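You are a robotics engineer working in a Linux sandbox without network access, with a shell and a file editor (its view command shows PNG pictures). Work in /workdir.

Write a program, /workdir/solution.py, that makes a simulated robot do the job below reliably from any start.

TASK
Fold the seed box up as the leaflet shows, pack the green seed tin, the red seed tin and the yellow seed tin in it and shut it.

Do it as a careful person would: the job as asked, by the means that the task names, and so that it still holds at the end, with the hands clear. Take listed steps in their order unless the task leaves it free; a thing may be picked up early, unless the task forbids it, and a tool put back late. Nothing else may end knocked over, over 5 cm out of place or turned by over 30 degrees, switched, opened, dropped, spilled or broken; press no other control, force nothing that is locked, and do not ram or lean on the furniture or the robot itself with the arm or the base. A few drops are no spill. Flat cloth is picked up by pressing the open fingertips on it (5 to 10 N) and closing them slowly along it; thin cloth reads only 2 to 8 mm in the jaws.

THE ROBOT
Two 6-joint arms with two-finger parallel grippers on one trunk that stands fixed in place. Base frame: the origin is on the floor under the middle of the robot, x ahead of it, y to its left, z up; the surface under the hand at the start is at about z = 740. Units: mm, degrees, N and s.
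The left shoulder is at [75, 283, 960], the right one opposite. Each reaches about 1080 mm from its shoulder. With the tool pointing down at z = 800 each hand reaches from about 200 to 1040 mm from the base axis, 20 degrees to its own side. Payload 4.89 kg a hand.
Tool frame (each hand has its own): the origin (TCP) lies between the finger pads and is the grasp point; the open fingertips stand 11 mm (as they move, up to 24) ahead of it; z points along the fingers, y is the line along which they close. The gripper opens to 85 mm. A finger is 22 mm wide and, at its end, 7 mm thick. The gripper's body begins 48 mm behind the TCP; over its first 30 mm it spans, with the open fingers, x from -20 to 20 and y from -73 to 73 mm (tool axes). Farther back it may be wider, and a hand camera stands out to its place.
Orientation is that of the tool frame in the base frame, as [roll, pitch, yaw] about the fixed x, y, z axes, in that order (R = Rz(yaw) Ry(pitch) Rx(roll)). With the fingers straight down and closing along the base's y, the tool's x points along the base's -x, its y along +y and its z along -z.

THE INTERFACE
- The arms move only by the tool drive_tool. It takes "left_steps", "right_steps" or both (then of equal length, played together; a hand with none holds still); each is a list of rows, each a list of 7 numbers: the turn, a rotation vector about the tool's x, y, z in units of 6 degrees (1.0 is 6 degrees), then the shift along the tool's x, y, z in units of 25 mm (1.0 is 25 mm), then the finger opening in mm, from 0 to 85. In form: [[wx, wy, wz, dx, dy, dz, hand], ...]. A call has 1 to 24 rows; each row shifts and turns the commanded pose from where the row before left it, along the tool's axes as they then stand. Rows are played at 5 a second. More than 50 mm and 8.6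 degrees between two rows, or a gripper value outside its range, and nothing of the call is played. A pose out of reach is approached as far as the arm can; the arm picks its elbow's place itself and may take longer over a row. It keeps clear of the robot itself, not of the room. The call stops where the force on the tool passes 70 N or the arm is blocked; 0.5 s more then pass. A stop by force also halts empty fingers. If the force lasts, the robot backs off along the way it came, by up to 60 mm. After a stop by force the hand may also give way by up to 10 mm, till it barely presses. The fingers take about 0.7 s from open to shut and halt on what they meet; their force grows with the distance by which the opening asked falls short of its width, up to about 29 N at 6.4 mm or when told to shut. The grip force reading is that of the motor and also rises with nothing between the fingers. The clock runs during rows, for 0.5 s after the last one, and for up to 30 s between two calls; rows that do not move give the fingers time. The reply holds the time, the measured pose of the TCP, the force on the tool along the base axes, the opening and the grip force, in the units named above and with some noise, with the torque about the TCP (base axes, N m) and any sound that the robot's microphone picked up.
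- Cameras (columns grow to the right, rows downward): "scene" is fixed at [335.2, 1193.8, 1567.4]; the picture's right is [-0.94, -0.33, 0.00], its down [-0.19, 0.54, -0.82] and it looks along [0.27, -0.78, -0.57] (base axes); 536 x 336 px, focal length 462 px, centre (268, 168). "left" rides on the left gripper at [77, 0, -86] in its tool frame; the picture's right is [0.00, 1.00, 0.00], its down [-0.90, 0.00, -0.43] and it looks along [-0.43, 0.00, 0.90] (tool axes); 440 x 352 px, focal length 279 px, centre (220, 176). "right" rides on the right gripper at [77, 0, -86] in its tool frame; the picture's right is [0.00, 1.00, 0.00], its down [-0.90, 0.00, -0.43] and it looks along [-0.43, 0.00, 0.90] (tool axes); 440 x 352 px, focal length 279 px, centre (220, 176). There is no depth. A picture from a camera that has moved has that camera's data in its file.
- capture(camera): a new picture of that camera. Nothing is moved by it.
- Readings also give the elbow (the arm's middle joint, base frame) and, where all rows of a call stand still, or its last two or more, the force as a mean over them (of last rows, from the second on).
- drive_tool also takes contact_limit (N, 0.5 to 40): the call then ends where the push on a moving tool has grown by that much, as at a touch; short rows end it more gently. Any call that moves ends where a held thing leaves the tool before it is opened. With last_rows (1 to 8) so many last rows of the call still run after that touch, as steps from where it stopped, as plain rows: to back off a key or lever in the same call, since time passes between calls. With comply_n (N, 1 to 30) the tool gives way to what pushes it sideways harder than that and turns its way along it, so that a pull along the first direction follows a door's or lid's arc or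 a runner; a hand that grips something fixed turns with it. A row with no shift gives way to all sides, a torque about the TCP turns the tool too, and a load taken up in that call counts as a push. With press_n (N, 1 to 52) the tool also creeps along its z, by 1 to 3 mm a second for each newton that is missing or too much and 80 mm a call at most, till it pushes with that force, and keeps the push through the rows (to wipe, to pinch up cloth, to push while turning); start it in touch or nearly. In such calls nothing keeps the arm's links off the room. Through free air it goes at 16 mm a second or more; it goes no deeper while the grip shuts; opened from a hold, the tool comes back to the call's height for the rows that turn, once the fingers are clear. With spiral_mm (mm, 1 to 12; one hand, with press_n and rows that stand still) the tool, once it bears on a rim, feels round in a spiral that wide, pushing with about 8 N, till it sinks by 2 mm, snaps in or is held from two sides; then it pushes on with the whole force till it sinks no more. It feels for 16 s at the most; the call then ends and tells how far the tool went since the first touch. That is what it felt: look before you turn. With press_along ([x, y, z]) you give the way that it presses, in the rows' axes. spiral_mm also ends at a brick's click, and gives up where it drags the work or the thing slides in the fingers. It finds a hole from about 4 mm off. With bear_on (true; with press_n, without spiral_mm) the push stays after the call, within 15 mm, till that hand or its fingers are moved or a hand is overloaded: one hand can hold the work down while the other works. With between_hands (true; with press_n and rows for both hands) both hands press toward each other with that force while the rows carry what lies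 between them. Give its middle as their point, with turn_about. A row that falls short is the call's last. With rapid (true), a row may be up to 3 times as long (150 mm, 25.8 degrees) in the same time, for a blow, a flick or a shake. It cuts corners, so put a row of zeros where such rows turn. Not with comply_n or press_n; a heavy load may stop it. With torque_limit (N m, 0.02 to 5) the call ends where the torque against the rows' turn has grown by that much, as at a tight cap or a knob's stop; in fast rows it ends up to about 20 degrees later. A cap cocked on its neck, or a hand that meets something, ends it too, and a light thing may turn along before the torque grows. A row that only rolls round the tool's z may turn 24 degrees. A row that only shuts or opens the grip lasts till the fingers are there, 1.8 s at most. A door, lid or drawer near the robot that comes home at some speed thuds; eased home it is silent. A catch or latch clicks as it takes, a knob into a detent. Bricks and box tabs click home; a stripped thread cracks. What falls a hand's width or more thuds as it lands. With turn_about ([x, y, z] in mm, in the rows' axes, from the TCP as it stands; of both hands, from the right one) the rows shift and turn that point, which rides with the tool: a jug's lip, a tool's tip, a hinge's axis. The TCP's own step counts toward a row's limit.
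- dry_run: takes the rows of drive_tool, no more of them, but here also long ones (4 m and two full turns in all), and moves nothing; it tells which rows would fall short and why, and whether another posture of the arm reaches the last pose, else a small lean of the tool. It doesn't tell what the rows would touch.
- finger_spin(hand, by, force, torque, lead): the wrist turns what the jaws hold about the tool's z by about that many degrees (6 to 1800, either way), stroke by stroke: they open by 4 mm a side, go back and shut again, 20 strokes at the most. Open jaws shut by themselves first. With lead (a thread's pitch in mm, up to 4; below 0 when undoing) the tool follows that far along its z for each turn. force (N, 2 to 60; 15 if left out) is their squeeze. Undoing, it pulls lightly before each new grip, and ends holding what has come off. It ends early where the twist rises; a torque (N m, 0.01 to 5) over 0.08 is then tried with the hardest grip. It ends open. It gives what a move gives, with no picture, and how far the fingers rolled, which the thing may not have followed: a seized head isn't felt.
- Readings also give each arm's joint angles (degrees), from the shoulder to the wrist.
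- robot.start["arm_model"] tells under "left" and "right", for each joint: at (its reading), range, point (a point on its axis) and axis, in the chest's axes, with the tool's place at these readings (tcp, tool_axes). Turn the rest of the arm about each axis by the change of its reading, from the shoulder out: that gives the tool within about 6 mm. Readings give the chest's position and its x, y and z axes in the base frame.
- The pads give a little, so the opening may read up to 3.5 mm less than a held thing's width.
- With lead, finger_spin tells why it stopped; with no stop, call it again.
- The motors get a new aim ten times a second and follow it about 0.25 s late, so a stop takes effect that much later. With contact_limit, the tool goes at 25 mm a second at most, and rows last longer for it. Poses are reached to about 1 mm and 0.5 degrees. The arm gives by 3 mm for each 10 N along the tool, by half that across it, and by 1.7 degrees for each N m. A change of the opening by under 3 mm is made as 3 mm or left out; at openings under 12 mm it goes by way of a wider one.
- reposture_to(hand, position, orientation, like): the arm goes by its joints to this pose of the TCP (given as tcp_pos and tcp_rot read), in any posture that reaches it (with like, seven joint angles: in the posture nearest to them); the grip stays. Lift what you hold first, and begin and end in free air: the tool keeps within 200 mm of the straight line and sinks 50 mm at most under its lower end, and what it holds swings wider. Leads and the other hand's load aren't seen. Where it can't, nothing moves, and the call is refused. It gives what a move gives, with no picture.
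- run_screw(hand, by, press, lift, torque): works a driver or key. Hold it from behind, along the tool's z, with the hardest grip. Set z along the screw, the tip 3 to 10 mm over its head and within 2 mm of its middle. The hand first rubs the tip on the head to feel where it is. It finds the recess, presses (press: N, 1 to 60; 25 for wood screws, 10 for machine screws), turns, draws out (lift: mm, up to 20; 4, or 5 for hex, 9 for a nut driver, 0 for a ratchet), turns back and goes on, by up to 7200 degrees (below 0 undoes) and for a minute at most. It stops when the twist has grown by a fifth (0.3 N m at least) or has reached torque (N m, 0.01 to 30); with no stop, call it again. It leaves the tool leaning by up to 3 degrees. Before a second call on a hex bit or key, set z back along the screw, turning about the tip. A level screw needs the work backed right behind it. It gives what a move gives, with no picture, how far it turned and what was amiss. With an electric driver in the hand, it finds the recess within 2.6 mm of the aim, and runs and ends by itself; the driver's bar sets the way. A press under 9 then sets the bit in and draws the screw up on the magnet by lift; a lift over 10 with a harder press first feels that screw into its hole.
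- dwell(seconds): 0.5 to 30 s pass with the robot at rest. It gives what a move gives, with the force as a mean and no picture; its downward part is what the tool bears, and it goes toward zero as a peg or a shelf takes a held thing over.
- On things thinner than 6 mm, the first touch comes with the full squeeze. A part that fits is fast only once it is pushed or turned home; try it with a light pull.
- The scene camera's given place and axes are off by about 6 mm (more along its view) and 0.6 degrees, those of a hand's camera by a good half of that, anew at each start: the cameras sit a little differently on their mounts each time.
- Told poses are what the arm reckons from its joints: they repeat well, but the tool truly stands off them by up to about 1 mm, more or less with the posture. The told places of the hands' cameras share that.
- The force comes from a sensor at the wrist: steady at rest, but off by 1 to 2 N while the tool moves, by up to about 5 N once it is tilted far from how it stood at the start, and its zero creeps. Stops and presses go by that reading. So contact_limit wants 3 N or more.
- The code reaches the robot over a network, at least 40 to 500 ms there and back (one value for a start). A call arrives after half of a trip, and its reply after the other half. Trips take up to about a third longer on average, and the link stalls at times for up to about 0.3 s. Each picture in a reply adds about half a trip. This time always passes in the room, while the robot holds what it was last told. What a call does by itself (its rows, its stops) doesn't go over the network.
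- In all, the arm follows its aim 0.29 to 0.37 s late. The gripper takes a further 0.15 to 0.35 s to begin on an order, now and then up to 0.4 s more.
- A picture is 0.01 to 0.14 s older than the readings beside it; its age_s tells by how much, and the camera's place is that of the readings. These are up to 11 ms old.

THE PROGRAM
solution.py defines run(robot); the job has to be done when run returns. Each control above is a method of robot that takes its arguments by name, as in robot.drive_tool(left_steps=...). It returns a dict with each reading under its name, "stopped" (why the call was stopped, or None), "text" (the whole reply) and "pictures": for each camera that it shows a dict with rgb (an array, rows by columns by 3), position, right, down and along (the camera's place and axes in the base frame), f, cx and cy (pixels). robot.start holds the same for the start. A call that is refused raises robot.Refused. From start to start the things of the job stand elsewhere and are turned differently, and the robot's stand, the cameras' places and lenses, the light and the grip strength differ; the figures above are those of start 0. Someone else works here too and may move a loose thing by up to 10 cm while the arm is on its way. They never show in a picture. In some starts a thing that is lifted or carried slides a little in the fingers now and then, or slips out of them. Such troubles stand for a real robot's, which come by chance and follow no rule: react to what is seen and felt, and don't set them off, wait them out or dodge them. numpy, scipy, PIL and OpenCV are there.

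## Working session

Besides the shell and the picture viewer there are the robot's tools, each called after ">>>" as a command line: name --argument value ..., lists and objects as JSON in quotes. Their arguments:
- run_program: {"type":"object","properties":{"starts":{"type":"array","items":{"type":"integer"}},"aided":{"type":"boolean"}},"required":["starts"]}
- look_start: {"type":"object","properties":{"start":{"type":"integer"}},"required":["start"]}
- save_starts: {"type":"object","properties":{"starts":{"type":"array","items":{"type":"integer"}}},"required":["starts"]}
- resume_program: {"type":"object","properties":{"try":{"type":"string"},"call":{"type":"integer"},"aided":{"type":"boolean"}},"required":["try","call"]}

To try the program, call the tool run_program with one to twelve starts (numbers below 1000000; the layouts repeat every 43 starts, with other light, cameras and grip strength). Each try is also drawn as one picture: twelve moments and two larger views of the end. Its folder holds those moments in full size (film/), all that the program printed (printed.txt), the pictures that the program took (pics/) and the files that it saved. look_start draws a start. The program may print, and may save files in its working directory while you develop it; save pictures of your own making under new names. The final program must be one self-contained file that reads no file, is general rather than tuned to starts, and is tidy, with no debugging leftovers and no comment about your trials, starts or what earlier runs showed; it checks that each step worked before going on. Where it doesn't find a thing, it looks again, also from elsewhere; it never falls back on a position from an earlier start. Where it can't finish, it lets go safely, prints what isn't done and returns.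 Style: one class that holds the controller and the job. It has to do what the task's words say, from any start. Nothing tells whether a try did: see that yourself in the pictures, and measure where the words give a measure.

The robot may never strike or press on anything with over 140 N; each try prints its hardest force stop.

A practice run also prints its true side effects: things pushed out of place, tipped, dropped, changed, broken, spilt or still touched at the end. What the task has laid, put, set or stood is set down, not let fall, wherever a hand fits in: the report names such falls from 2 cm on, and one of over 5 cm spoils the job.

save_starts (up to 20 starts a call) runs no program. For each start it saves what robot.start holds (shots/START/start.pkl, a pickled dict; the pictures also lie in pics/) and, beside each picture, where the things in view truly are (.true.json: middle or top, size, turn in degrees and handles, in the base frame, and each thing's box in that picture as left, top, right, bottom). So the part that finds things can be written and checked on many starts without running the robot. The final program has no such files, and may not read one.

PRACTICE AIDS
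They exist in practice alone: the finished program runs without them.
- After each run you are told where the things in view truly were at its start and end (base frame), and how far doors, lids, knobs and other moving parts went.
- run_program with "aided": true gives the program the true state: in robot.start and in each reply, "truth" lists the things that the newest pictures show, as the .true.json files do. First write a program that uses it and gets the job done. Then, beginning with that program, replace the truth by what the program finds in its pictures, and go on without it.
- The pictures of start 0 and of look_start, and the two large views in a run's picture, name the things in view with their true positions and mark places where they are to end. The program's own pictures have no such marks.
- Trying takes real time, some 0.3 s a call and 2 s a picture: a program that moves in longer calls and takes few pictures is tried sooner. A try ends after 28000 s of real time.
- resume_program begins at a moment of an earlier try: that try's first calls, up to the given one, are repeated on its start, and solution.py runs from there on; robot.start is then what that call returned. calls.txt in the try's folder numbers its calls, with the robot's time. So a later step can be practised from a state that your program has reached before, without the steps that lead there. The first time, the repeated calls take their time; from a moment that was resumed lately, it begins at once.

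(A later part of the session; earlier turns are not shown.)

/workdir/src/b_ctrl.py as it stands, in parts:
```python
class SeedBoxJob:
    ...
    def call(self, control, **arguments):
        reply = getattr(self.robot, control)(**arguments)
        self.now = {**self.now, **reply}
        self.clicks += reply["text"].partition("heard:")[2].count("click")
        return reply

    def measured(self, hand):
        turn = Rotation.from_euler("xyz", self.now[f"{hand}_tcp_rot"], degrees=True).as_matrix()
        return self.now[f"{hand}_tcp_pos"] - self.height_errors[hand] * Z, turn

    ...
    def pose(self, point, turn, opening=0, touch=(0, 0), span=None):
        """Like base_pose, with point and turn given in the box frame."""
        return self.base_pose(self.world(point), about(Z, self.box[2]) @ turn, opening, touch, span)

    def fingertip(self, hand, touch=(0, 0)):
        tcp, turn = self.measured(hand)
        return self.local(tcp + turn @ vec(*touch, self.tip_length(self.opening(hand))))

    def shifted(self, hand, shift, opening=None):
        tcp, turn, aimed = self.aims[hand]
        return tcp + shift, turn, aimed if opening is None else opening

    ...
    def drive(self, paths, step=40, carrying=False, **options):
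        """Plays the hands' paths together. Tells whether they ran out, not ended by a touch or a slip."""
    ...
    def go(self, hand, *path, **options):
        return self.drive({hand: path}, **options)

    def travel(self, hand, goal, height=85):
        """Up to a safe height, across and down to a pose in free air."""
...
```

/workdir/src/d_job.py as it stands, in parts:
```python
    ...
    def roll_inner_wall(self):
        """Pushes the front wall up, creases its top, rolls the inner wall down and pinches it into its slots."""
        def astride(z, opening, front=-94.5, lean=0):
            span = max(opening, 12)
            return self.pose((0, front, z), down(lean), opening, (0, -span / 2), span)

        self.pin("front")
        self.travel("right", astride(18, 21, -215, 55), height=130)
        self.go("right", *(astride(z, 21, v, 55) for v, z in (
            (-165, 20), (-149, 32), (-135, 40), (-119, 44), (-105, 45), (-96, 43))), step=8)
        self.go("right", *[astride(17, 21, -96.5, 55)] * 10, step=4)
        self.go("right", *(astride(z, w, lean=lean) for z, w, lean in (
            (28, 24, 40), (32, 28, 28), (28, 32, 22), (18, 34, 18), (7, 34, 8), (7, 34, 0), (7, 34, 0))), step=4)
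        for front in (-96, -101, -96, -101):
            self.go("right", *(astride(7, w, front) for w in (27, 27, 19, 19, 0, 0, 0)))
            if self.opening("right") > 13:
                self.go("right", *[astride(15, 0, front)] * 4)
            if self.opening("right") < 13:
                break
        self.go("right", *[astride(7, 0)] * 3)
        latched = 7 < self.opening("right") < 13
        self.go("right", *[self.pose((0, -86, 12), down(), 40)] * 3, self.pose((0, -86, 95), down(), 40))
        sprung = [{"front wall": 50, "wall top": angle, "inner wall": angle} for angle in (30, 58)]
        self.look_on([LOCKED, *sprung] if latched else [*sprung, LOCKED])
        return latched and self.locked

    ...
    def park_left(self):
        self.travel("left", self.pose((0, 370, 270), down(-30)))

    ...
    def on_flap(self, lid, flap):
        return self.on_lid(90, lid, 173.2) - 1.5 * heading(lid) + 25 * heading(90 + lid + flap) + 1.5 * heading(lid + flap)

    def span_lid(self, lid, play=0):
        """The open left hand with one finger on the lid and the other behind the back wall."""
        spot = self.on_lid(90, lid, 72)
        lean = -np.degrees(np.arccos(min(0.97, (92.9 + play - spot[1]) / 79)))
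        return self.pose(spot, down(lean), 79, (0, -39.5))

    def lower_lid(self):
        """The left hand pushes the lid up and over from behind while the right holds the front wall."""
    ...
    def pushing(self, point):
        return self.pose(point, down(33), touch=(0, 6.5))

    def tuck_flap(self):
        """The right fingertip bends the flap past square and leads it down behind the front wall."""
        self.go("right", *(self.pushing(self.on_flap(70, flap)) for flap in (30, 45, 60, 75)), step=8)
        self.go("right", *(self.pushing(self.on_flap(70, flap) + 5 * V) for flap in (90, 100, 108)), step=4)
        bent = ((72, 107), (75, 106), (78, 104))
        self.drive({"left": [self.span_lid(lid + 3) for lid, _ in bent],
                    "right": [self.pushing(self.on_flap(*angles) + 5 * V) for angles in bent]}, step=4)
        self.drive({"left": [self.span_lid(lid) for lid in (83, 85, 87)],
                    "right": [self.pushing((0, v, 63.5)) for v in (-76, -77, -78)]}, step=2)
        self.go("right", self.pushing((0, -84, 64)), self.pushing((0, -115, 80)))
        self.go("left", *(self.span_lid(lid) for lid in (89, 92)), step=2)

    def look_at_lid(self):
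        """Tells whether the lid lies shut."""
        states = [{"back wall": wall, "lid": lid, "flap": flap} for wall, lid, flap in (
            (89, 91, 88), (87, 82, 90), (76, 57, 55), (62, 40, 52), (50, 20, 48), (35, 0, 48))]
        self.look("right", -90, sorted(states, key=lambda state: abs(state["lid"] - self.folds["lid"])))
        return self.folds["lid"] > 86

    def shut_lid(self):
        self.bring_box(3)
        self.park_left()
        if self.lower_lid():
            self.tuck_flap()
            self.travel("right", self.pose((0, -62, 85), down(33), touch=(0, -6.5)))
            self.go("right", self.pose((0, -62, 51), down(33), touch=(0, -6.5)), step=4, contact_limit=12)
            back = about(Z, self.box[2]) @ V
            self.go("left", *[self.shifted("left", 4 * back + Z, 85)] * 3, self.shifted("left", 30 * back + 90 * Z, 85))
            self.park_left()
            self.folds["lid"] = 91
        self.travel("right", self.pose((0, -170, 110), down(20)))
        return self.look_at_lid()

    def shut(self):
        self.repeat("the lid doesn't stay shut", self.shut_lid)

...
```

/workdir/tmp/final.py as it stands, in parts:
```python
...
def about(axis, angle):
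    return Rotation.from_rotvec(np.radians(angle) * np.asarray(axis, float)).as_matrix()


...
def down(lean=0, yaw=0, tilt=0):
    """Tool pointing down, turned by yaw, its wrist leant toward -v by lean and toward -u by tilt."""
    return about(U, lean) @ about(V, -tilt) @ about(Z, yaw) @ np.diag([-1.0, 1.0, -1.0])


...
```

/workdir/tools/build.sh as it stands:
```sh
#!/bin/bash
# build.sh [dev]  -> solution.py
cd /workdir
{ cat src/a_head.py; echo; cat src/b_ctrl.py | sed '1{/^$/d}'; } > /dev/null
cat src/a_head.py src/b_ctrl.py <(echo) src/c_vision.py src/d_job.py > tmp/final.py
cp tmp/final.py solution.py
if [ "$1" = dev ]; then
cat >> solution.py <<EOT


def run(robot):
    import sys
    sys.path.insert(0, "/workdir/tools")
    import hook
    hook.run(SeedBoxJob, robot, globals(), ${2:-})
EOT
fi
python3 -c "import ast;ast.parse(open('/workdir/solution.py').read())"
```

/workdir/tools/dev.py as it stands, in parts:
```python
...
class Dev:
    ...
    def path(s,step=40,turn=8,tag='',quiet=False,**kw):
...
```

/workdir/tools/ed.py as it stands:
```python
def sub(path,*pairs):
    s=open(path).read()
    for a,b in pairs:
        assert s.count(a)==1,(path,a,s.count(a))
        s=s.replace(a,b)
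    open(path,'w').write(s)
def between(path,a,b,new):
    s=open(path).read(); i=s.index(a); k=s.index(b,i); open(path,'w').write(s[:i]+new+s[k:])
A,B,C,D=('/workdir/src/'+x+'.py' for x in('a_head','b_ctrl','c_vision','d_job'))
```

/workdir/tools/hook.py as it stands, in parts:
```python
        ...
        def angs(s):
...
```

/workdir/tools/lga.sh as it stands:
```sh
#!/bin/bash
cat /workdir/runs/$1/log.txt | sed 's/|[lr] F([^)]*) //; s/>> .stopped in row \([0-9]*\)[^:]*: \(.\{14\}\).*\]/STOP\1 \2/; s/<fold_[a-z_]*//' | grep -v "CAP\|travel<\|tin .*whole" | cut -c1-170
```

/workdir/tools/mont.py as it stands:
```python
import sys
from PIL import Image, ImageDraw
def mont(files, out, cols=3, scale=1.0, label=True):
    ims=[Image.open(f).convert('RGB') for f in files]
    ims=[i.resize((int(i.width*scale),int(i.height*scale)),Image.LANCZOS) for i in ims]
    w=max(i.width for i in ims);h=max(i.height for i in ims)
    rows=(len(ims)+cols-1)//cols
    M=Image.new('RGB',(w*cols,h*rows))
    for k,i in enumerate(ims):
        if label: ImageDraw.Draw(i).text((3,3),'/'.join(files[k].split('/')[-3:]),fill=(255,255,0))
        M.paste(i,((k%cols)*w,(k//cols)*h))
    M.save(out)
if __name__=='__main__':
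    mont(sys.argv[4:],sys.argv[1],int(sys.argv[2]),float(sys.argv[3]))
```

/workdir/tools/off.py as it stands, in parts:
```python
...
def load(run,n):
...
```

```bash
cd /workdir; python3 - <<'EOT'
import sys; sys.path.insert(0,'tools')
from ed import *
sub(D,('''        sprung = [{"front wall": 50, "wall top": angle, "inner wall": angle} for angle in (30, 58)]
''','''        sprung = [{"front wall": 50, "wall top": top, "inner wall": inner} for top, inner in ((57, 30), (57, 60), (30, 30))]
'''))
between(D,'    def tuck_flap','    def look_at_lid','''    def lead_flap_in(self, further):
        """The right fingertip bends the flap past square and leads it down. Tells whether it missed the wall's top."""
        self.drive({"left": [self.span_lid(73, 0.5)] * 3, "right": [
            self.pushing(self.on_flap(70, flap) + further * V) for flap in (90, 100, 108)]}, step=4)
        bent = ((72, 107), (75, 106), (78, 104))
        self.drive({"left": [self.span_lid(lid + 3) for lid, _ in bent],
                    "right": [self.pushing(self.on_flap(*angles) + further * V) for angles in bent]}, step=4)
        self.drive({"left": [self.span_lid(lid) for lid in (83, 85, 87)],
                    "right": [self.pushing((0, v, 63.5)) for v in (further - 81, -77, -78)]}, step=2)
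        return self.measured("left")[0][2] < self.span_lid(87)[0][2] + 7

    def tuck_flap(self):
        self.go("right", *(self.pushing(self.on_flap(70, flap)) for flap in (30, 45, 60, 75)), step=8)
        any(self.lead_flap_in(further) for further in TUCK)
        self.go("right", self.pushing((0, -84, 64)), self.pushing((0, -115, 80)))
        self.go("left", *(self.span_lid(lid) for lid in (89, 92)), step=2)

''')
EOT
cat > exp/t1.py <<'EOT'
import json
job.__class__.__mro__[1].tuck_flap.__globals__['TUCK']=json.load(open('/workdir/exp/tuck.json'))
log(job.shut_lid())
job.call('dwell',seconds=10)
job.last_ang={}; log(job.angs())
EOT
echo '[5,9,13]' > exp/tuck.json
tools/build.sh dev 'script="/workdir/exp/t1.py"'
```

```text
(no output)
```

>>> resume_program --try "053_start50" --call 288 --aided true

```text
start 50: the program ran to its end; ended at 723 s after 27 calls; force stops 0; side effects: none; picture: runs/056_start50/film.png
truly, at the start (base frame, mm): seed box middle [803.0, 146.0, 741.0], turned 28.0 degrees; seed tin middle [893.0, -138.0, 749.0], turned -9.0 degrees; seed box inside top [802.0, 148.0, 743.0], turned 28.0 degrees; seed tin middle [677.0, -127.0, 749.0], turned -131.0 degrees; seed tin middle [838.0, -261.0, 749.0], turned 142.0 degrees; seed box left lid wing middle [596.0, 300.0, 741.0], turned to 0.0 degrees (shut 90.0, open 0.0); seed box left back ear middle [641.0, 193.0, 741.0], turned to 0.0 degrees (shut 90.0, open 0.0); seed box lid middle [696.0, 349.0, 741.0], turned to 0.0 degrees (shut 90.0, open 0.0); seed box left side middle [695.0, 90.0, 741.0], turned to 0.0 degrees (shut 90.0, open 0.0); seed box back wall middle [748.0, 250.0, 741.0], turned to -0.0 degrees (shut 90.0, open 0.0); seed box lid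 flap middle [646.0, 445.0, 741.0], turned to 0.0 degrees (shut 90.0, open 0.0); seed box left front ear middle [749.0, -14.0, 741.0], turned to -0.0 degrees (shut 90.0, open 0.0); seed box right lid wing middle [794.0, 404.0, 741.0], turned to 0.0 degrees (shut 90.0, open 0.0)
truly, at the end (base frame, mm): seed box middle [655.0, 190.0, 741.0], turned 0.0 degrees; seed tin middle [654.0, 237.0, 752.0], turned 0.0 degrees; seed box inside top [655.0, 192.0, 743.0], turned 0.0 degrees; seed tin middle [691.0, 161.0, 752.0], turned -90.0 degrees; seed box wall top middle [656.0, 101.0, 793.0], turned to 88.9 degrees (shut 90.0, open 0.0); seed box lid flap middle [656.0, 110.0, 771.0], turned to 86.9 degrees (shut 90.0, open 0.0); seed box left front ear middle [588.0, 101.0, 767.0], turned to 89.6 degrees (shut 90.0, open 0.0); seed box lid middle [655.0, 197.0, 792.0], turned to 92.7 degrees (shut 90.0, open 0.0); seed box inner wall middle [656.0, 105.0, 768.0], turned to 90.3 degrees (shut 90.0, open 0.0); seed box front wall middle [656.0, 98.0, 767.0], turned to 89.4 degrees (shut 90.0, open 0.0); seed box left lid wing middle [563.0, 194.0, 772.0], turned to 89.4 degrees (shut 90.0, open 0.0); seed box left side middle [559.0, 190.0, 767.0], turned to 90.1 degrees (shut 90.0, open 0.0); seed box right front ear middle [723.0, 102.0, 767.0], turned to 89.6 degrees (shut 90.0, open 0.0); seed box right lid wing middle [746.0, 194.0, 772.0], turned to 93.2 degrees (shut 90.0, open 0.0); seed box right side middle [752.0, 190.0, 767.0], turned to 90.3 degrees (shut 90.0, open 0.0); seed box left back ear middle [587.0, 278.0, 767.0], turned to 89.5 degrees (shut 90.0, open 0.0)
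truly, parts that move: seed box left lid wing turns from 90 (shut) to 0 (open) degrees: 0 at the start, -0.2 to 168.3 on the way, 89.4 at the end; seed box left back ear turns from 90 (shut) to 0 (open) degrees: 0 at the start, -75.8 to 172 on the way, 89.5 at the end; seed box lid turns from 90 (shut) to 0 (open) degrees: 0 at the start, -3.9 to 92.7 on the way, 92.7 at the end; seed box left side turns from 90 (shut) to 0 (open) degrees: 0 at the start, -0.5 to 160.2 on the way, 90.1 at the end; seed box back wall turns from 90 (shut) to 0 (open) degrees: -0 at the start, -0 to 90.8 on the way, 87.5 at the end; seed box lid flap turns from 90 (shut) to 0 (open) degrees: 0 at the start, 0 to 96 on the way, 86.9 at the end; seed box left front ear turns from 90 (shut) to 0 (open) degrees: -0 at the start, -76.1 to 163 on the way, 89.6 at the end; seed box right lid wing turns from 90 (shut) to 0 (open) degrees: 0 at the start, 0 to 168.5 on the way, 93.2 at the end
resumed /workdir/runs/053_start50/s288_shut.pkl
```

```bash
cd /workdir; tools/lga.sh 056_start50 | cut -c1-200
```

```text
290 663 land<lower_lid conta=6 |r3 (0.5,-82.2,60.6) w0.0 
291 666 press<bear_down press=20 |r6 (-0.7,-83.0,54.2) w0.0 e(-0.6,-0.4,-5.6) F(-1.1,-0.4,19.7) 
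293 670 lower_lid<shut_lid |l7 (0.5,218,38.9) w0.0 BW=40 L=0
294 674 lower_lid<shut_lid |l19 (0.1,55.4,115) w0.0 BW=91 L=29 BOX(656.0,190.2,0.1)
295 676 lower_lid<shut_lid |l6 (0.3,78.7,83.5) w79.9 F(1.0,1.3,3.8) 
296 678 lower_lid<shut_lid |l5 (0.6,63.9,69.6) w79.6 L=55
297 680 release<lower_lid |r4 (0.7,-82.5,68.5) w0.0 F(-3.1,-3.2,-2.0) LF=42
298 681 lower_lid<shut_lid |r3 (-0.7,-155,96.9) w0.0 
299 683 lower_lid<shut_lid |l4 (1.1,58.4,57.3) w79.6 L=70
300 686 tuck_flap<shut_lid |r10 (0.7,-93.3,88.9) w0.0 BW=89 L=74 LF=55
301 688 lead_flap_in<tuck_flap |l6 (1.4,60.5,57.8) w80.8 e(1.3,2.0,0.1) F(1.1,6.5,1.1) |r6 (0.9,-76.6,83.0) w0.0 e(0.9,-2.2,-0.1) F(-2.2,-9.2,0.0) BW=86 L=76 LBE=90 LF=94
302 690 lead_flap_in<tuck_flap |l8 (1.0,60.0,55.4) w79.9 e(1.0,3.5,5.6) F(0.5,3.3,1.2) |r8 (0.9,-79.2,75.1) w0.0 e(0.8,0.1,15.2) F(-1.8,-5.9,1.0) STOP4 the held  ['st L=7
303 692 lead_flap_in<tuck_flap |l6 (1.0,59.1,52.2) w81.2 e(1.0,2.0,2.1) F(0.8,7.7,4.0) |r6 (0.2,-80.6,59.8) w0.0 F(-1.4,-10.3,0.7) L=83 LF=96 BOX(656.0,192.5,-0.0)
304 694 lead_flap_in<tuck_flap |l6 (0.7,57.2,46.2) w80.8 e(0.7,0.8,2.5) F(1.1,3.8,6.5) |r6 (-0.1,-82.9,59.4) w0.0 F(-1.8,-3.4,-0.9) L=86 LF=91 BOX(656.0,191.4,0.0)
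305 695 tuck_flap<shut_lid |r2 (-0.5,-119,75.4) w0.0 e(-0.5,1.5,-1.1) STOP2 the held  ['st L=88 BOX(655.4,190.2,0.3)
306 696 tuck_flap<shut_lid |r1 (-0.3,-121,76.2) w0.0 
307 698 tuck_flap<shut_lid |l4 (-0.4,56.2,38.2) w79.9 BW=88 L=92 LF=88
309 702 shut_lid conta=12 |r9 (0.1,-56.5,55.2) w0.0 
310 704 shut_lid |l6 (-0.4,87.4,130) w85.1 
      fit (652,188,0.2) m180 s1.00 err(-3.5,-1.8,0.1) BW=83 L=94 F=88 NW=92 NBE=101 FW=96 FBE=98
True
315 723  
FW=89 IW=90 L=93 LF=87 LFE=90 LLW=89 LS=90 RFE=90 RLW=93 RS=90 WT=89
```

```bash
cd /workdir; echo '[1,6,10]' > exp/tuck.json
```

```text
(no output)
```

>>> resume_program --try "053_start50" --call 288 --aided true

```text
start 50: the program ran to its end; ended at 741 s after 35 calls; force stops 0; side effects: none; picture: runs/057_start50/film.png
truly, at the start (base frame, mm): seed box middle [803.0, 146.0, 741.0], turned 28.0 degrees; seed tin middle [893.0, -138.0, 749.0], turned -9.0 degrees; seed box inside top [802.0, 148.0, 743.0], turned 28.0 degrees; seed tin middle [677.0, -127.0, 749.0], turned -131.0 degrees; seed tin middle [838.0, -261.0, 749.0], turned 142.0 degrees; seed box left lid wing middle [596.0, 300.0, 741.0], turned to 0.0 degrees (shut 90.0, open 0.0); seed box left back ear middle [641.0, 193.0, 741.0], turned to 0.0 degrees (shut 90.0, open 0.0); seed box lid middle [696.0, 349.0, 741.0], turned to 0.0 degrees (shut 90.0, open 0.0); seed box left side middle [695.0, 90.0, 741.0], turned to 0.0 degrees (shut 90.0, open 0.0); seed box back wall middle [748.0, 250.0, 741.0], turned to -0.0 degrees (shut 90.0, open 0.0); seed box lid flap middle [646.0, 445.0, 741.0], turned to 0.0 degrees (shut 90.0, open 0.0); seed box left front ear middle [749.0, -14.0, 741.0], turned to -0.0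 degrees (shut 90.0, open 0.0); seed box right lid wing middle [794.0, 404.0, 741.0], turned to 0.0 degrees (shut 90.0, open 0.0)
truly, at the end (base frame, mm): seed box middle [656.0, 189.0, 741.0], turned 0.0 degrees; seed tin middle [654.0, 236.0, 752.0], turned 0.0 degrees; seed box inside top [656.0, 191.0, 743.0], turned 0.0 degrees; seed tin middle [692.0, 160.0, 752.0], turned -90.0 degrees; seed tin middle [615.0, 159.0, 752.0], turned -90.0 degrees; seed box wall top middle [657.0, 100.0, 793.0], turned to 89.0 degrees (shut 90.0, open 0.0); seed box lid flap middle [657.0, 109.0, 771.0], turned to 87.0 degrees (shut 90.0, open 0.0); seed box left front ear middle [590.0, 100.0, 767.0], turned to 89.6 degrees (shut 90.0, open 0.0); seed box lid middle [656.0, 196.0, 792.0], turned to 92.7 degrees (shut 90.0, open 0.0); seed box inner wall middle [657.0, 104.0, 768.0], turned to 90.2 degrees (shut 90.0, open 0.0); seed box front wall middle [657.0, 97.0, 767.0], turned to 89.4 degrees (shut 90.0, open 0.0); seed box left lid wing middle [564.0, 192.0, 772.0], turned to 89.4 degrees (shut 90.0, open 0.0); seed box left side middle [560.0, 188.0, 767.0], turned to 90.1 degrees (shut 90.0, open 0.0); seed box right lid wing middle [747.0, 193.0, 772.0], turned to 93.1 degrees (shut 90.0, open 0.0); seed box right side middle [753.0, 189.0, 767.0], turned to 90.3 degrees (shut 90.0, open 0.0); seed box left back ear middle [588.0, 277.0, 767.0], turned to 89.5 degrees (shut 90.0, open 0.0)
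truly, parts that move: seed box left lid wing turns from 90 (shut) to 0 (open) degrees: 0 at the start, 0 to 89.4 on the way, 89.4 at the end; seed box left back ear turns from 90 (shut) to 0 (open) degrees: 0 at the start, 0 to 98.6 on the way, 89.5 at the end; seed box lid turns from 90 (shut) to 0 (open) degrees: 0 at the start, -2.3 to 92.7 on the way, 92.7 at the end; seed box left side turns from 90 (shut) to 0 (open) degrees: 0 at the start, 0 to 90.1 on the way, 90.1 at the end; seed box back wall turns from 90 (shut) to 0 (open) degrees: -0 at the start, -0 to 90.8 on the way, 87.5 at the end; seed box lid flap turns from 90 (shut) to 0 (open) degrees: 0 at the start, 0 to 113.5 on the way, 87 at the end; seed box left front ear turns from 90 (shut) to 0 (open) degrees: -0 at the start, -0 to 90 on the way, 89.6 at the end; seed box right lid wing turns from 90 (shut) to 0 (open) degrees: 0 at the start, 0 to 94.2 on the way, 93.1 at the end
resumed /workdir/runs/053_start50/s288_shut.pkl
```

```bash
cd /workdir; tools/lga.sh 057_start50 | cut -c1-220 | sed -n '/tuck_flap/,$p' | sed 's/lead_flap_in<tuck_flap//'; echo '[13,13,13]' > exp/tuck.json
```

```text
300 686 tuck_flap<shut_lid |r10 (0.5,-92.2,88.7) w0.0 BW=88 L=74 LF=56 BOX(656.4,191.1,0.3)
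301 687  |l5 (0.9,60.0,57.9) w80.5 e(0.9,1.6,0.3) F(0.8,4.5,1.7) |r5 (0.3,-78.8,82.5) w0.0 F(-0.6,-6.3,-0.7) BW=86 LBE=95 LF=91 RBE=95 BOX(656.0,191
302 690  |l8 (0.9,58.6,53.7) w81.5 e(0.9,1.6,3.4) F(-0.1,4.4,8.6) |r8 (0.0,-83.4,61.3) w0.0 F(-1.8,-5.6,2.5) L=80 LBE=90 RBE=90
303 692  |l6 (1.2,57.7,53.3) w83.5 e(1.1,1.1,8.5) F(-2.6,3.1,20.9) |r6 (0.2,-83.6,59.4) w0.0 F(-1.8,-5.0,-1.0) 
304 695  |l10 (-0.7,61.2,55.2) w79.9 e(-0.7,2.8,-2.2) |r10 (0.9,-80.3,85.8) w0.0 e(1.0,-7.1,2.6) F(-2.1,-3.8,-0.3) STOP9 the held  ['st L=78 LF=72 B
305 696  |l3 (-0.1,60.8,56.5) w80.8 e(-0.1,2.3,-1.2) F(1.2,9.2,-3.1) |r3 (0.6,-76.3,84.2) w0.0 e(0.5,-3.0,1.0) F(-1.4,-10.7,1.4) LF=89
306 699  |l8 (0.2,59.5,54.1) w82.4 e(0.2,2.4,3.5) F(-0.6,10.8,5.9) |r8 (1.2,-80.8,64.6) w0.0 e(1.1,-2.7,4.6) F(-0.7,-11.7,8.4) L=80 LF=90
307 701  |l6 (0.6,58.2,54.1) w84.4 e(0.6,1.4,9.0) F(-5.5,6.7,20.6) |r6 (-0.1,-82.9,59.7) w0.0 F(-1.2,-3.2,-0.3)  BOX(656.3,193.2,0.4)
308 704  |l10 (0.7,61.0,58.0) w81.2 e(0.7,2.5,0.2) F(1.8,9.6,-0.6) |r10 (0.8,-72.5,83.8) w0.0 e(0.7,-3.2,0.6) F(-2.2,-11.9,0.4) L=76 LF=110
309 706  |l8 (1.1,61.4,56.1) w80.5 e(1.0,4.8,6.1) F(1.0,4.7,0.2) |r8 (1.6,-75.8,76.6) w0.0 e(1.5,-1.6,16.7) F(-2.5,-7.4,0.3) STOP4 the held  ['st L=
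310 707  |l6 (0.7,61.3,55.1) w80.5 e(0.7,4.5,5.2) F(0.6,4.5,1.3) |r6 (1.5,-75.7,72.0) w0.0 e(1.4,-1.5,12.1) F(-2.6,-7.2,0.8) STOP3 the held  ['st LF
311 709  |l5 (0.9,59.8,52.9) w81.5 e(0.9,2.6,2.7) F(2.0,11.0,5.3) |r5 (0.9,-76.1,60.7) w0.0 e(0.8,-1.9,0.8) F(-1.4,-13.7,0.8) L=83 LF=114
312 711  |l7 (1.2,57.4,48.0) w81.5 e(1.2,0.9,4.0) F(-1.0,6.0,9.9) |r7 (0.0,-82.8,58.2) w0.0 e(0.0,0.7,-1.7) F(-1.7,-5.8,-1.6) BW=88 LF=93 BOX(656.7,
313 712 tuck_flap<shut_lid |r2 (0.1,-118,74.7) w0.0 e(0.1,2.2,-1.8) STOP2 the held  ['st L=88 LF=90 BOX(656.3,189.1,0.3)
314 714 tuck_flap<shut_lid |r1 (0.2,-121,76.3) w0.0 
315 715 tuck_flap<shut_lid |l4 (0.7,55.3,38.1) w79.6 F(0.6,-0.1,3.1) L=92 LF=88
317 720 shut_lid conta=12 |r9 (-0.3,-56.6,55.1) w0.0 
318 722 shut_lid |l6 (0.5,86.6,130) w85.1 
      fit (655,188,0.3) m177 s0.98 err(-1.9,-1.1,0.1) BW=84 L=86 F=88 NW=92 NBE=101 FW=96 FBE=98
True
323 740  
FW=89 IW=90 L=93 LBE=90 LF=87 LFE=90 LLW=89 LS=90 RLW=93 RS=90 WT=89
```

>>> resume_program --try "053_start50" --call 288 --aided true

```text
start 50: the program ran to its end; ended at 726 s after 27 calls; force stops 0; side effects: none; picture: runs/058_start50/film.png
truly, at the start (base frame, mm): seed box middle [803.0, 146.0, 741.0], turned 28.0 degrees; seed tin middle [893.0, -138.0, 749.0], turned -9.0 degrees; seed box inside top [802.0, 148.0, 743.0], turned 28.0 degrees; seed tin middle [677.0, -127.0, 749.0], turned -131.0 degrees; seed tin middle [838.0, -261.0, 749.0], turned 142.0 degrees; seed box left lid wing middle [596.0, 300.0, 741.0], turned to 0.0 degrees (shut 90.0, open 0.0); seed box left back ear middle [641.0, 193.0, 741.0], turned to 0.0 degrees (shut 90.0, open 0.0); seed box lid middle [696.0, 349.0, 741.0], turned to 0.0 degrees (shut 90.0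, open 0.0); seed box left side middle [695.0, 90.0, 741.0], turned to 0.0 degrees (shut 90.0, open 0.0); seed box back wall middle [748.0, 250.0, 741.0], turned to -0.0 degrees (shut 90.0, open 0.0); seed box lid flap middle [646.0, 445.0, 741.0], turned to 0.0 degrees (shut 90.0, open 0.0); seed box left front ear middle [749.0, -14.0, 741.0], turned to -0.0 degrees (shut 90.0, open 0.0); seed box right lid wing middle [794.0, 404.0, 741.0], turned to 0.0 degrees (shut 90.0, open 0.0)
truly, at the end (base frame, mm): seed box middle [655.0, 188.0, 741.0], turned 0.0 degrees; seed tin middle [653.0, 235.0, 752.0], turned 0.0 degrees; seed box inside top [655.0, 190.0, 743.0], turned 0.0 degrees; seed tin middle [690.0, 159.0, 752.0], turned -90.0 degrees; seed tin middle [614.0, 158.0, 752.0], turned -90.0 degrees; seed box wall top middle [655.0, 100.0, 793.0], turned to 88.7 degrees (shut 90.0, open 0.0); seed box left front ear middle [588.0, 100.0, 767.0], turned to 89.6 degrees (shut 90.0, open 0.0); seed box lid flap middle [655.0, 108.0, 770.0], turned to 86.9 degrees (shut 90.0, open 0.0); seed box lid middle [655.0, 195.0, 792.0], turned to 92.8 degrees (shut 90.0, open 0.0); seed box inner wall middle [655.0, 103.0, 768.0], turned to 90.5 degrees (shut 90.0, open 0.0); seed box front wall middle [655.0, 96.0, 767.0], turned to 89.4 degrees (shut 90.0, open 0.0); seed box left lid wing middle [563.0, 192.0, 772.0], turned to 89.4 degrees (shut 90.0, open 0.0); seed box left side middle [559.0, 188.0, 767.0], turned to 90.1 degrees (shut 90.0, open 0.0); seed box right lid wing middle [746.0, 192.0, 772.0], turned to 93.2 degrees (shut 90.0, open 0.0); seed box right side middle [751.0, 189.0, 767.0], turned to 90.3 degrees (shut 90.0, open 0.0); seed box left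 back ear middle [587.0, 276.0, 767.0], turned to 89.5 degrees (shut 90.0, open 0.0)
truly, parts that move: seed box left lid wing turns from 90 (shut) to 0 (open) degrees: 0 at the start, 0 to 89.4 on the way, 89.4 at the end; seed box left back ear turns from 90 (shut) to 0 (open) degrees: 0 at the start, 0 to 98.6 on the way, 89.5 at the end; seed box lid turns from 90 (shut) to 0 (open) degrees: 0 at the start, -2.3 to 92.8 on the way, 92.8 at the end; seed box left side turns from 90 (shut) to 0 (open) degrees: 0 at the start, 0 to 90.1 on the way, 90.1 at the end; seed box back wall turns from 90 (shut) to 0 (open) degrees: -0 at the start, -0 to 90.8 on the way, 87.5 at the end; seed box lid flap turns from 90 (shut) to 0 (open) degrees: 0 at the start, 0 to 116 on the way, 86.9 at the end; seed box left front ear turns from 90 (shut) to 0 (open) degrees: -0 at the start, -0 to 89.6 on the way, 89.6 at the end; seed box right lid wing turns from 90 (shut) to 0 (open) degrees: 0 at the start, 0 to 94.2 on the way, 93.2 at the end
resumed /workdir/runs/053_start50/s288_shut.pkl
```

```bash
cd /workdir; tools/lga.sh 058_start50 | cut -c1-220 | sed -n '/tuck_flap/,$p' | sed 's/lead_flap_in<tuck_flap//'
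```

```text
300 686 tuck_flap<shut_lid |r10 (-0.3,-93.0,88.4) w0.0 BW=88 L=74 LF=55
301 689  |l8 (1.9,63.3,57.5) w81.5 e(1.8,4.7,-0.4) F(1.7,10.8,1.3) |r8 (0.8,-69.8,83.0) w0.0 e(0.8,-3.5,-0.2) F(-2.2,-12.7,1.3) BW=86 L=76 LBE=90 LF
302 691  |l8 (1.9,63.5,55.8) w80.5 e(1.8,6.8,5.8) F(1.0,4.8,0.0) |r8 (0.8,-73.4,74.7) w0.0 e(0.8,-2.1,14.8) F(-2.8,-8.0,1.6) STOP4 the held  ['st L=
303 693  |l6 (1.2,60.9,53.8) w82.4 e(1.2,3.6,3.3) F(1.3,14.6,6.3) |r6 (0.7,-74.2,60.3) w0.0 e(0.7,-3.0,0.4) F(-2.8,-15.9,1.9) L=83 LF=116
304 696  |l9 (0.8,57.6,48.2) w81.5 e(0.8,1.1,4.2) F(-0.1,6.1,9.2) |r9 (-1.1,-82.5,58.3) w0.0 e(-1.0,1.0,-1.6) F(-2.0,-4.7,-1.8) LF=92 BOX(655.3,192.
305 697 tuck_flap<shut_lid |r2 (-0.1,-119,76.1) w0.0 STOP2 the held  ['st L=87 LF=91 BOX(655.0,188.3,-0.0)
306 698 tuck_flap<shut_lid |r1 (0.8,-120,76.1) w0.0 
307 700 tuck_flap<shut_lid |l4 (0.3,54.5,38.1) w79.6 BW=87 L=92 LF=88
309 704 shut_lid conta=12 |r9 (0.2,-56.3,54.6) w0.0 
310 706 shut_lid |l6 (-0.3,86.0,130) w85.1 
      fit (651,187,0.3) m137 s1.00 err(-3.6,-1.8,0.1) BW=84 L=94 F=88 NW=92 NBE=101 FW=96 FBE=98
True
315 726  
FW=89 IW=90 L=93 LBE=90 LF=87 LFE=90 LLW=89 LS=90 RLW=93 RS=90 WT=89
```

```bash
cd /workdir; for d in runs/0[345]*_start*; do grep -B1 "== shut_lid() -> True\|^True" $d/log.txt 2>/dev/null | grep fit | sed "s/^ */$(basename $d) /" | cut -c1-95; done; ls runs/057_start50/pics | tail -2; python3 tools/mont.py tmp/m.png 2 1.6 $(ls runs/057_start50/pics/*.png | tail -1) $(ls runs/058_start50/pics/*.png | tail -1)
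```

```text
031_start10 fit (613,215,-0.7) m209 s0.69 err(-2.7,-4.1,0.1)
033_start11 fit (706,134,0.8) m223 s0.99 err(-1.6,-2.5,0.0) BW=83 L=94 F=88 NW=91 NBE=98 FW=100
033_start17 fit (566,256,-0.9) m171 s0.99 err(-1.3,-0.7,-0.2) BW=84 L=93 F=88 NW=90 NBE=98 FW=1
033_start5 fit (756,83.7,0.8) m193 s1.00 err(-2.3,-2.0,-0.1) BW=84 L=93 F=88 NW=92 NBE=98 FW=10
035_start1 fit (611,229,-0.6) m179 s0.98 err(-1.3,-0.9,-0.1) BW=85 L=93 F=88 NW=91 NBE=98 FW=10
035_start12 fit (660,188,-1.2) m179 s0.99 err(-1.7,-1.7,-0.1) BW=84 L=94 F=88 NW=90 NBE=98 FW=1
035_start13 fit (661,187,-0.1) m184 s1.00 err(-0.7,-2.5,0.2) BW=86 L=93 F=88 NW=89 NBE=98 FW=99
035_start6 fit (608,232,-0.2) m184 s0.98 err(-1.2,-1.3,0.2) BW=85 L=93 F=88 NW=91 NBE=98 FW=101
035_start7 fit (655,190,0.9) m134 s0.99 err(-2.4,-1.8,0.0) BW=84 L=93 F=88 NW=91 NBE=98 FW=103 
036_start0 fit (659,191,-1.4) m183 s0.98 err(-1.4,-1.2,-0.1) BW=84 L=93 F=88 NW=91 NBE=98 FW=98
036_start2 fit (710,137,1.1) m187 s1.00 err(-1.1,-1.4,0.2) BW=85 L=93 F=88 NW=90 NBE=98 FW=94 F
036_start3 fit (612,224,-0.1) m177 s0.99 err(-0.6,-1.1,-0.1) BW=84 L=94 F=88 NW=91 NBE=98 FW=94
036_start4 fit (705,146,1.5) m170 s0.95 err(-1.7,-2.3,0.0) BW=85 L=93 F=88 NW=1702 NBE=98 FW=96
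036_start8 fit (610,231,-0.9) m174 s0.98 err(-1.0,-1.1,-0.0) BW=84 L=94 F=88 NW=90 NBE=98 FW=96
036_start9 fit (715,144,0.2) m194 s1.00 err(-1.0,-2.1,0.0) BW=84 L=94 F=88 NW=91 NBE=98 FW=96 F
039_start14 fit (708,138,0.1) m180 s1.00 err(-1.3,-1.5,0.0) BW=84 L=93 F=88 NW=92 NBE=103 FW=92
039_start16 fit (704,146,1.4) m148 s0.99 err(-2.7,-0.9,-0.1) BW=84 L=93 F=88 NW=94 NBE=99 FW=97
039_start5 fit (758,79.2,0.8) m137 s0.99 err(-1.0,-2.1,0.0) BW=84 L=94 F=88 NW=93 NBE=103 FW=10
045_start53 fit (605,227,-2.1) m145 s0.98 err(-0.7,-2.1,0.2) BW=84 L=94 F=88 NW=92 NBE=99 FW=96
045_start56 fit (658,193,-1.0) m180 s0.98 err(-1.5,-2.8,0.0) BW=85 L=94 F=88 NW=93 NBE=101 FW=9
045_start58 fit (607,243,-0.9) m164 s0.98 err(-1.5,-0.7,0.1) BW=85 L=94 F=88 NW=92 NBE=103 FW=9
045_start60 fit (558,254,-1.0) m172 s0.98 err(-1.4,-1.3,0.4) BW=85 L=93 F=88 NW=92 NBE=103 FW=9
045_start61 fit (759,84.7,-1.3) m155 s0.98 err(-3.2,-1.5,-0.2) BW=82 L=95 F=88 NW=92 NBE=101 FW
045_start62 fit (656,183,-1.4) m159 s1.00 err(-0.7,-1.7,0.1) BW=84 L=93 F=88 NW=92 NBE=101 FW=9
046_start62 fit (652,169,-1.0) m142 s0.99 err(-1.1,-2.0,0.3) BW=85 L=93 F=88 NW=93 NBE=101 FW=9
047_start62 fit (651,174,-1.1) m141 s1.00 err(-1.5,-2.1,0.1) BW=85 L=93 F=88 NW=93 NBE=101 FW=9
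053_start44 fit (605,225,-1.4) m142 s1.00 err(-0.5,-2.6,0.2) BW=84 L=94 F=88 NW=93 NBE=101 FW=9
053_start46 fit (611,229,0.5) m172 s0.98 err(-1.2,-2.0,0.2) BW=84 L=94 F=88 NW=93 NBE=101 FW=96
053_start48 fit (753,81.5,0.7) m139 s0.98 err(-3.5,-1.4,0.1) BW=84 L=93 F=88 NW=93 NBE=103 FW=9
053_start50 fit (660,196,0.7) m210 s1.00 err(-1.8,-1.6,0.0) BW=84 L=94 F=88 NW=92 NBE=101 FW=96
056_start50 fit (652,188,0.2) m180 s1.00 err(-3.5,-1.8,0.1) BW=83 L=94 F=88 NW=92 NBE=101 FW=96
057_start50 fit (655,188,0.3) m177 s0.98 err(-1.9,-1.1,0.1) BW=84 L=86 F=88 NW=92 NBE=101 FW=96
058_start50 fit (651,187,0.3) m137 s1.00 err(-3.6,-1.8,0.1) BW=84 L=94 F=88 NW=92 NBE=101 FW=96
372_right.json
372_right.png
```

View /workdir/tmp/m.png

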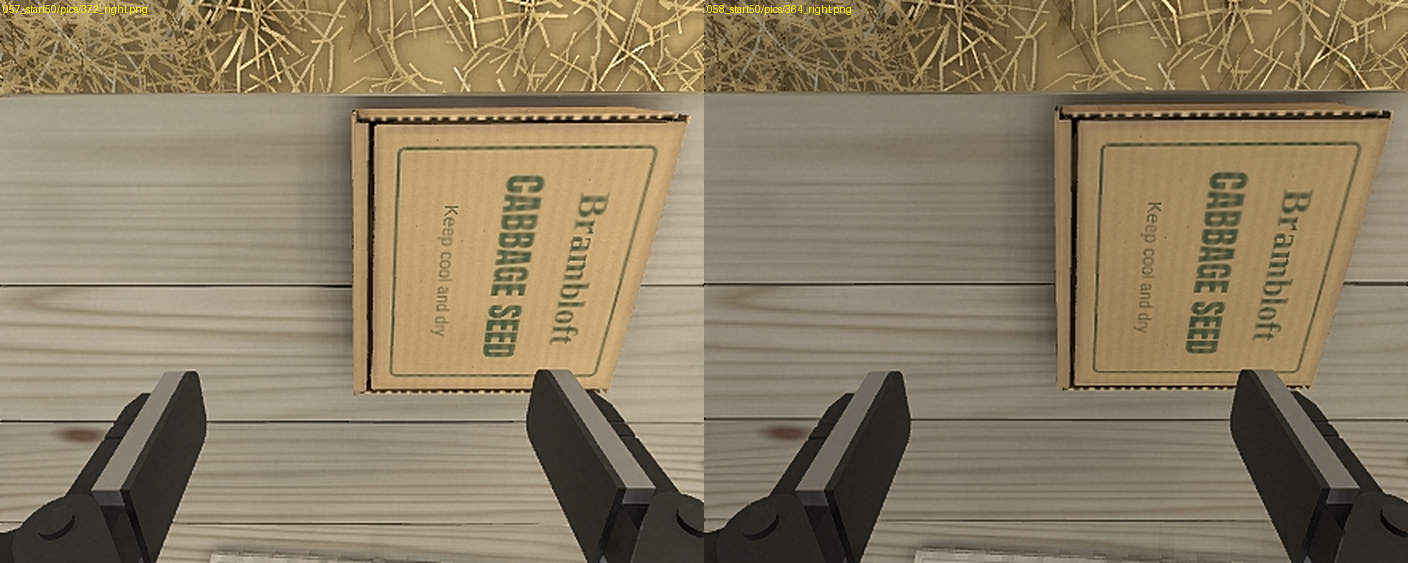

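```bash
cd /workdir; python3 - <<'EOT'
import sys; sys.path.insert(0,'tools')
from ed import *
between(D,'    def tuck_flap','    def look_at_lid','''    def tuck_flap(self):
        self.go("right", *(self.pushing(self.on_flap(70, flap)) for flap in (30, 45, 60, 75)), step=8)
        tucked = any(self.lead_flap_in(further) for further in (8, 12, 16))
        self.go("right", self.pushing((0, -84, 64)), self.pushing((0, -115, 80)))
        return tucked

    def press_lid_home(self):
        self.go("left", *(self.span_lid(lid) for lid in (89, 92)), step=2)
        self.travel("right", self.pose((0, -62, 85), down(33), touch=(0, -6.5)))
        self.go("right", self.pose((0, -62, 51), down(33), touch=(0, -6.5)), step=4, contact_limit=12)
        return self.fingertip("right")[2] < 60

''')
between(D,'        if self.lower_lid():','    def shut(self)','''        lowered = self.lower_lid()
        home = lowered and self.tuck_flap() and self.press_lid_home()
        if lowered:
            back = about(Z, self.box[2]) @ V
            self.go("left", *[self.shifted("left", 4 * back + Z, 85)] * 3, self.shifted("left", 30 * back + 90 * Z, 85))
            self.park_left()
            self.folds["lid"] = 91 if home else 80
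        self.travel("right", self.pose((0, -170, 110), down(20)))
        return self.look_at_lid() and home

''')
EOT
tools/build.sh dev; python3 tools/mock.py 1 0 5 17 2>&1 | tail -12 | cut -c1-200; rm -rf bak/src_058; cp -r src bak/src_058
```

```text
0 front 550 station [660. 195.   0.] calls 261 pics 48 t 672 
    raise_back_wall<fold_back_wall {'gap': 117, 'ml': 337, 'mr': 118, 'low': 33, 'jl': 90, 'jr': 33}
   slide red [ 715. -110.] -> [ 859 -189]
   slide yellow [ 956. -222.] -> [ 919 -237]
The box is folded, packed and shut.
5 front 648 station [758.  90.   0.] calls 270 pics 51 t 686 
    raise_back_wall<fold_back_wall {'gap': 117, 'ml': 250, 'mr': 96, 'low': 33, 'jl': 53, 'jr': 22}
    lift_lid<fold_lid_flaps {'gap': 14, 'ml': 143, 'mr': 96, 'low': 136, 'jl': 115, 'jr': 22}
   slide yellow [ 789. -189.] -> [ 727 -191]
The box is folded, packed and shut.
17 front 456 station [566. 260.   0.] calls 263 pics 49 t 676 
    raise_back_wall<fold_back_wall {'gap': 117, 'ml': 406, 'mr': 142, 'low': 33, 'jl': 110, 'jr': 41}
```

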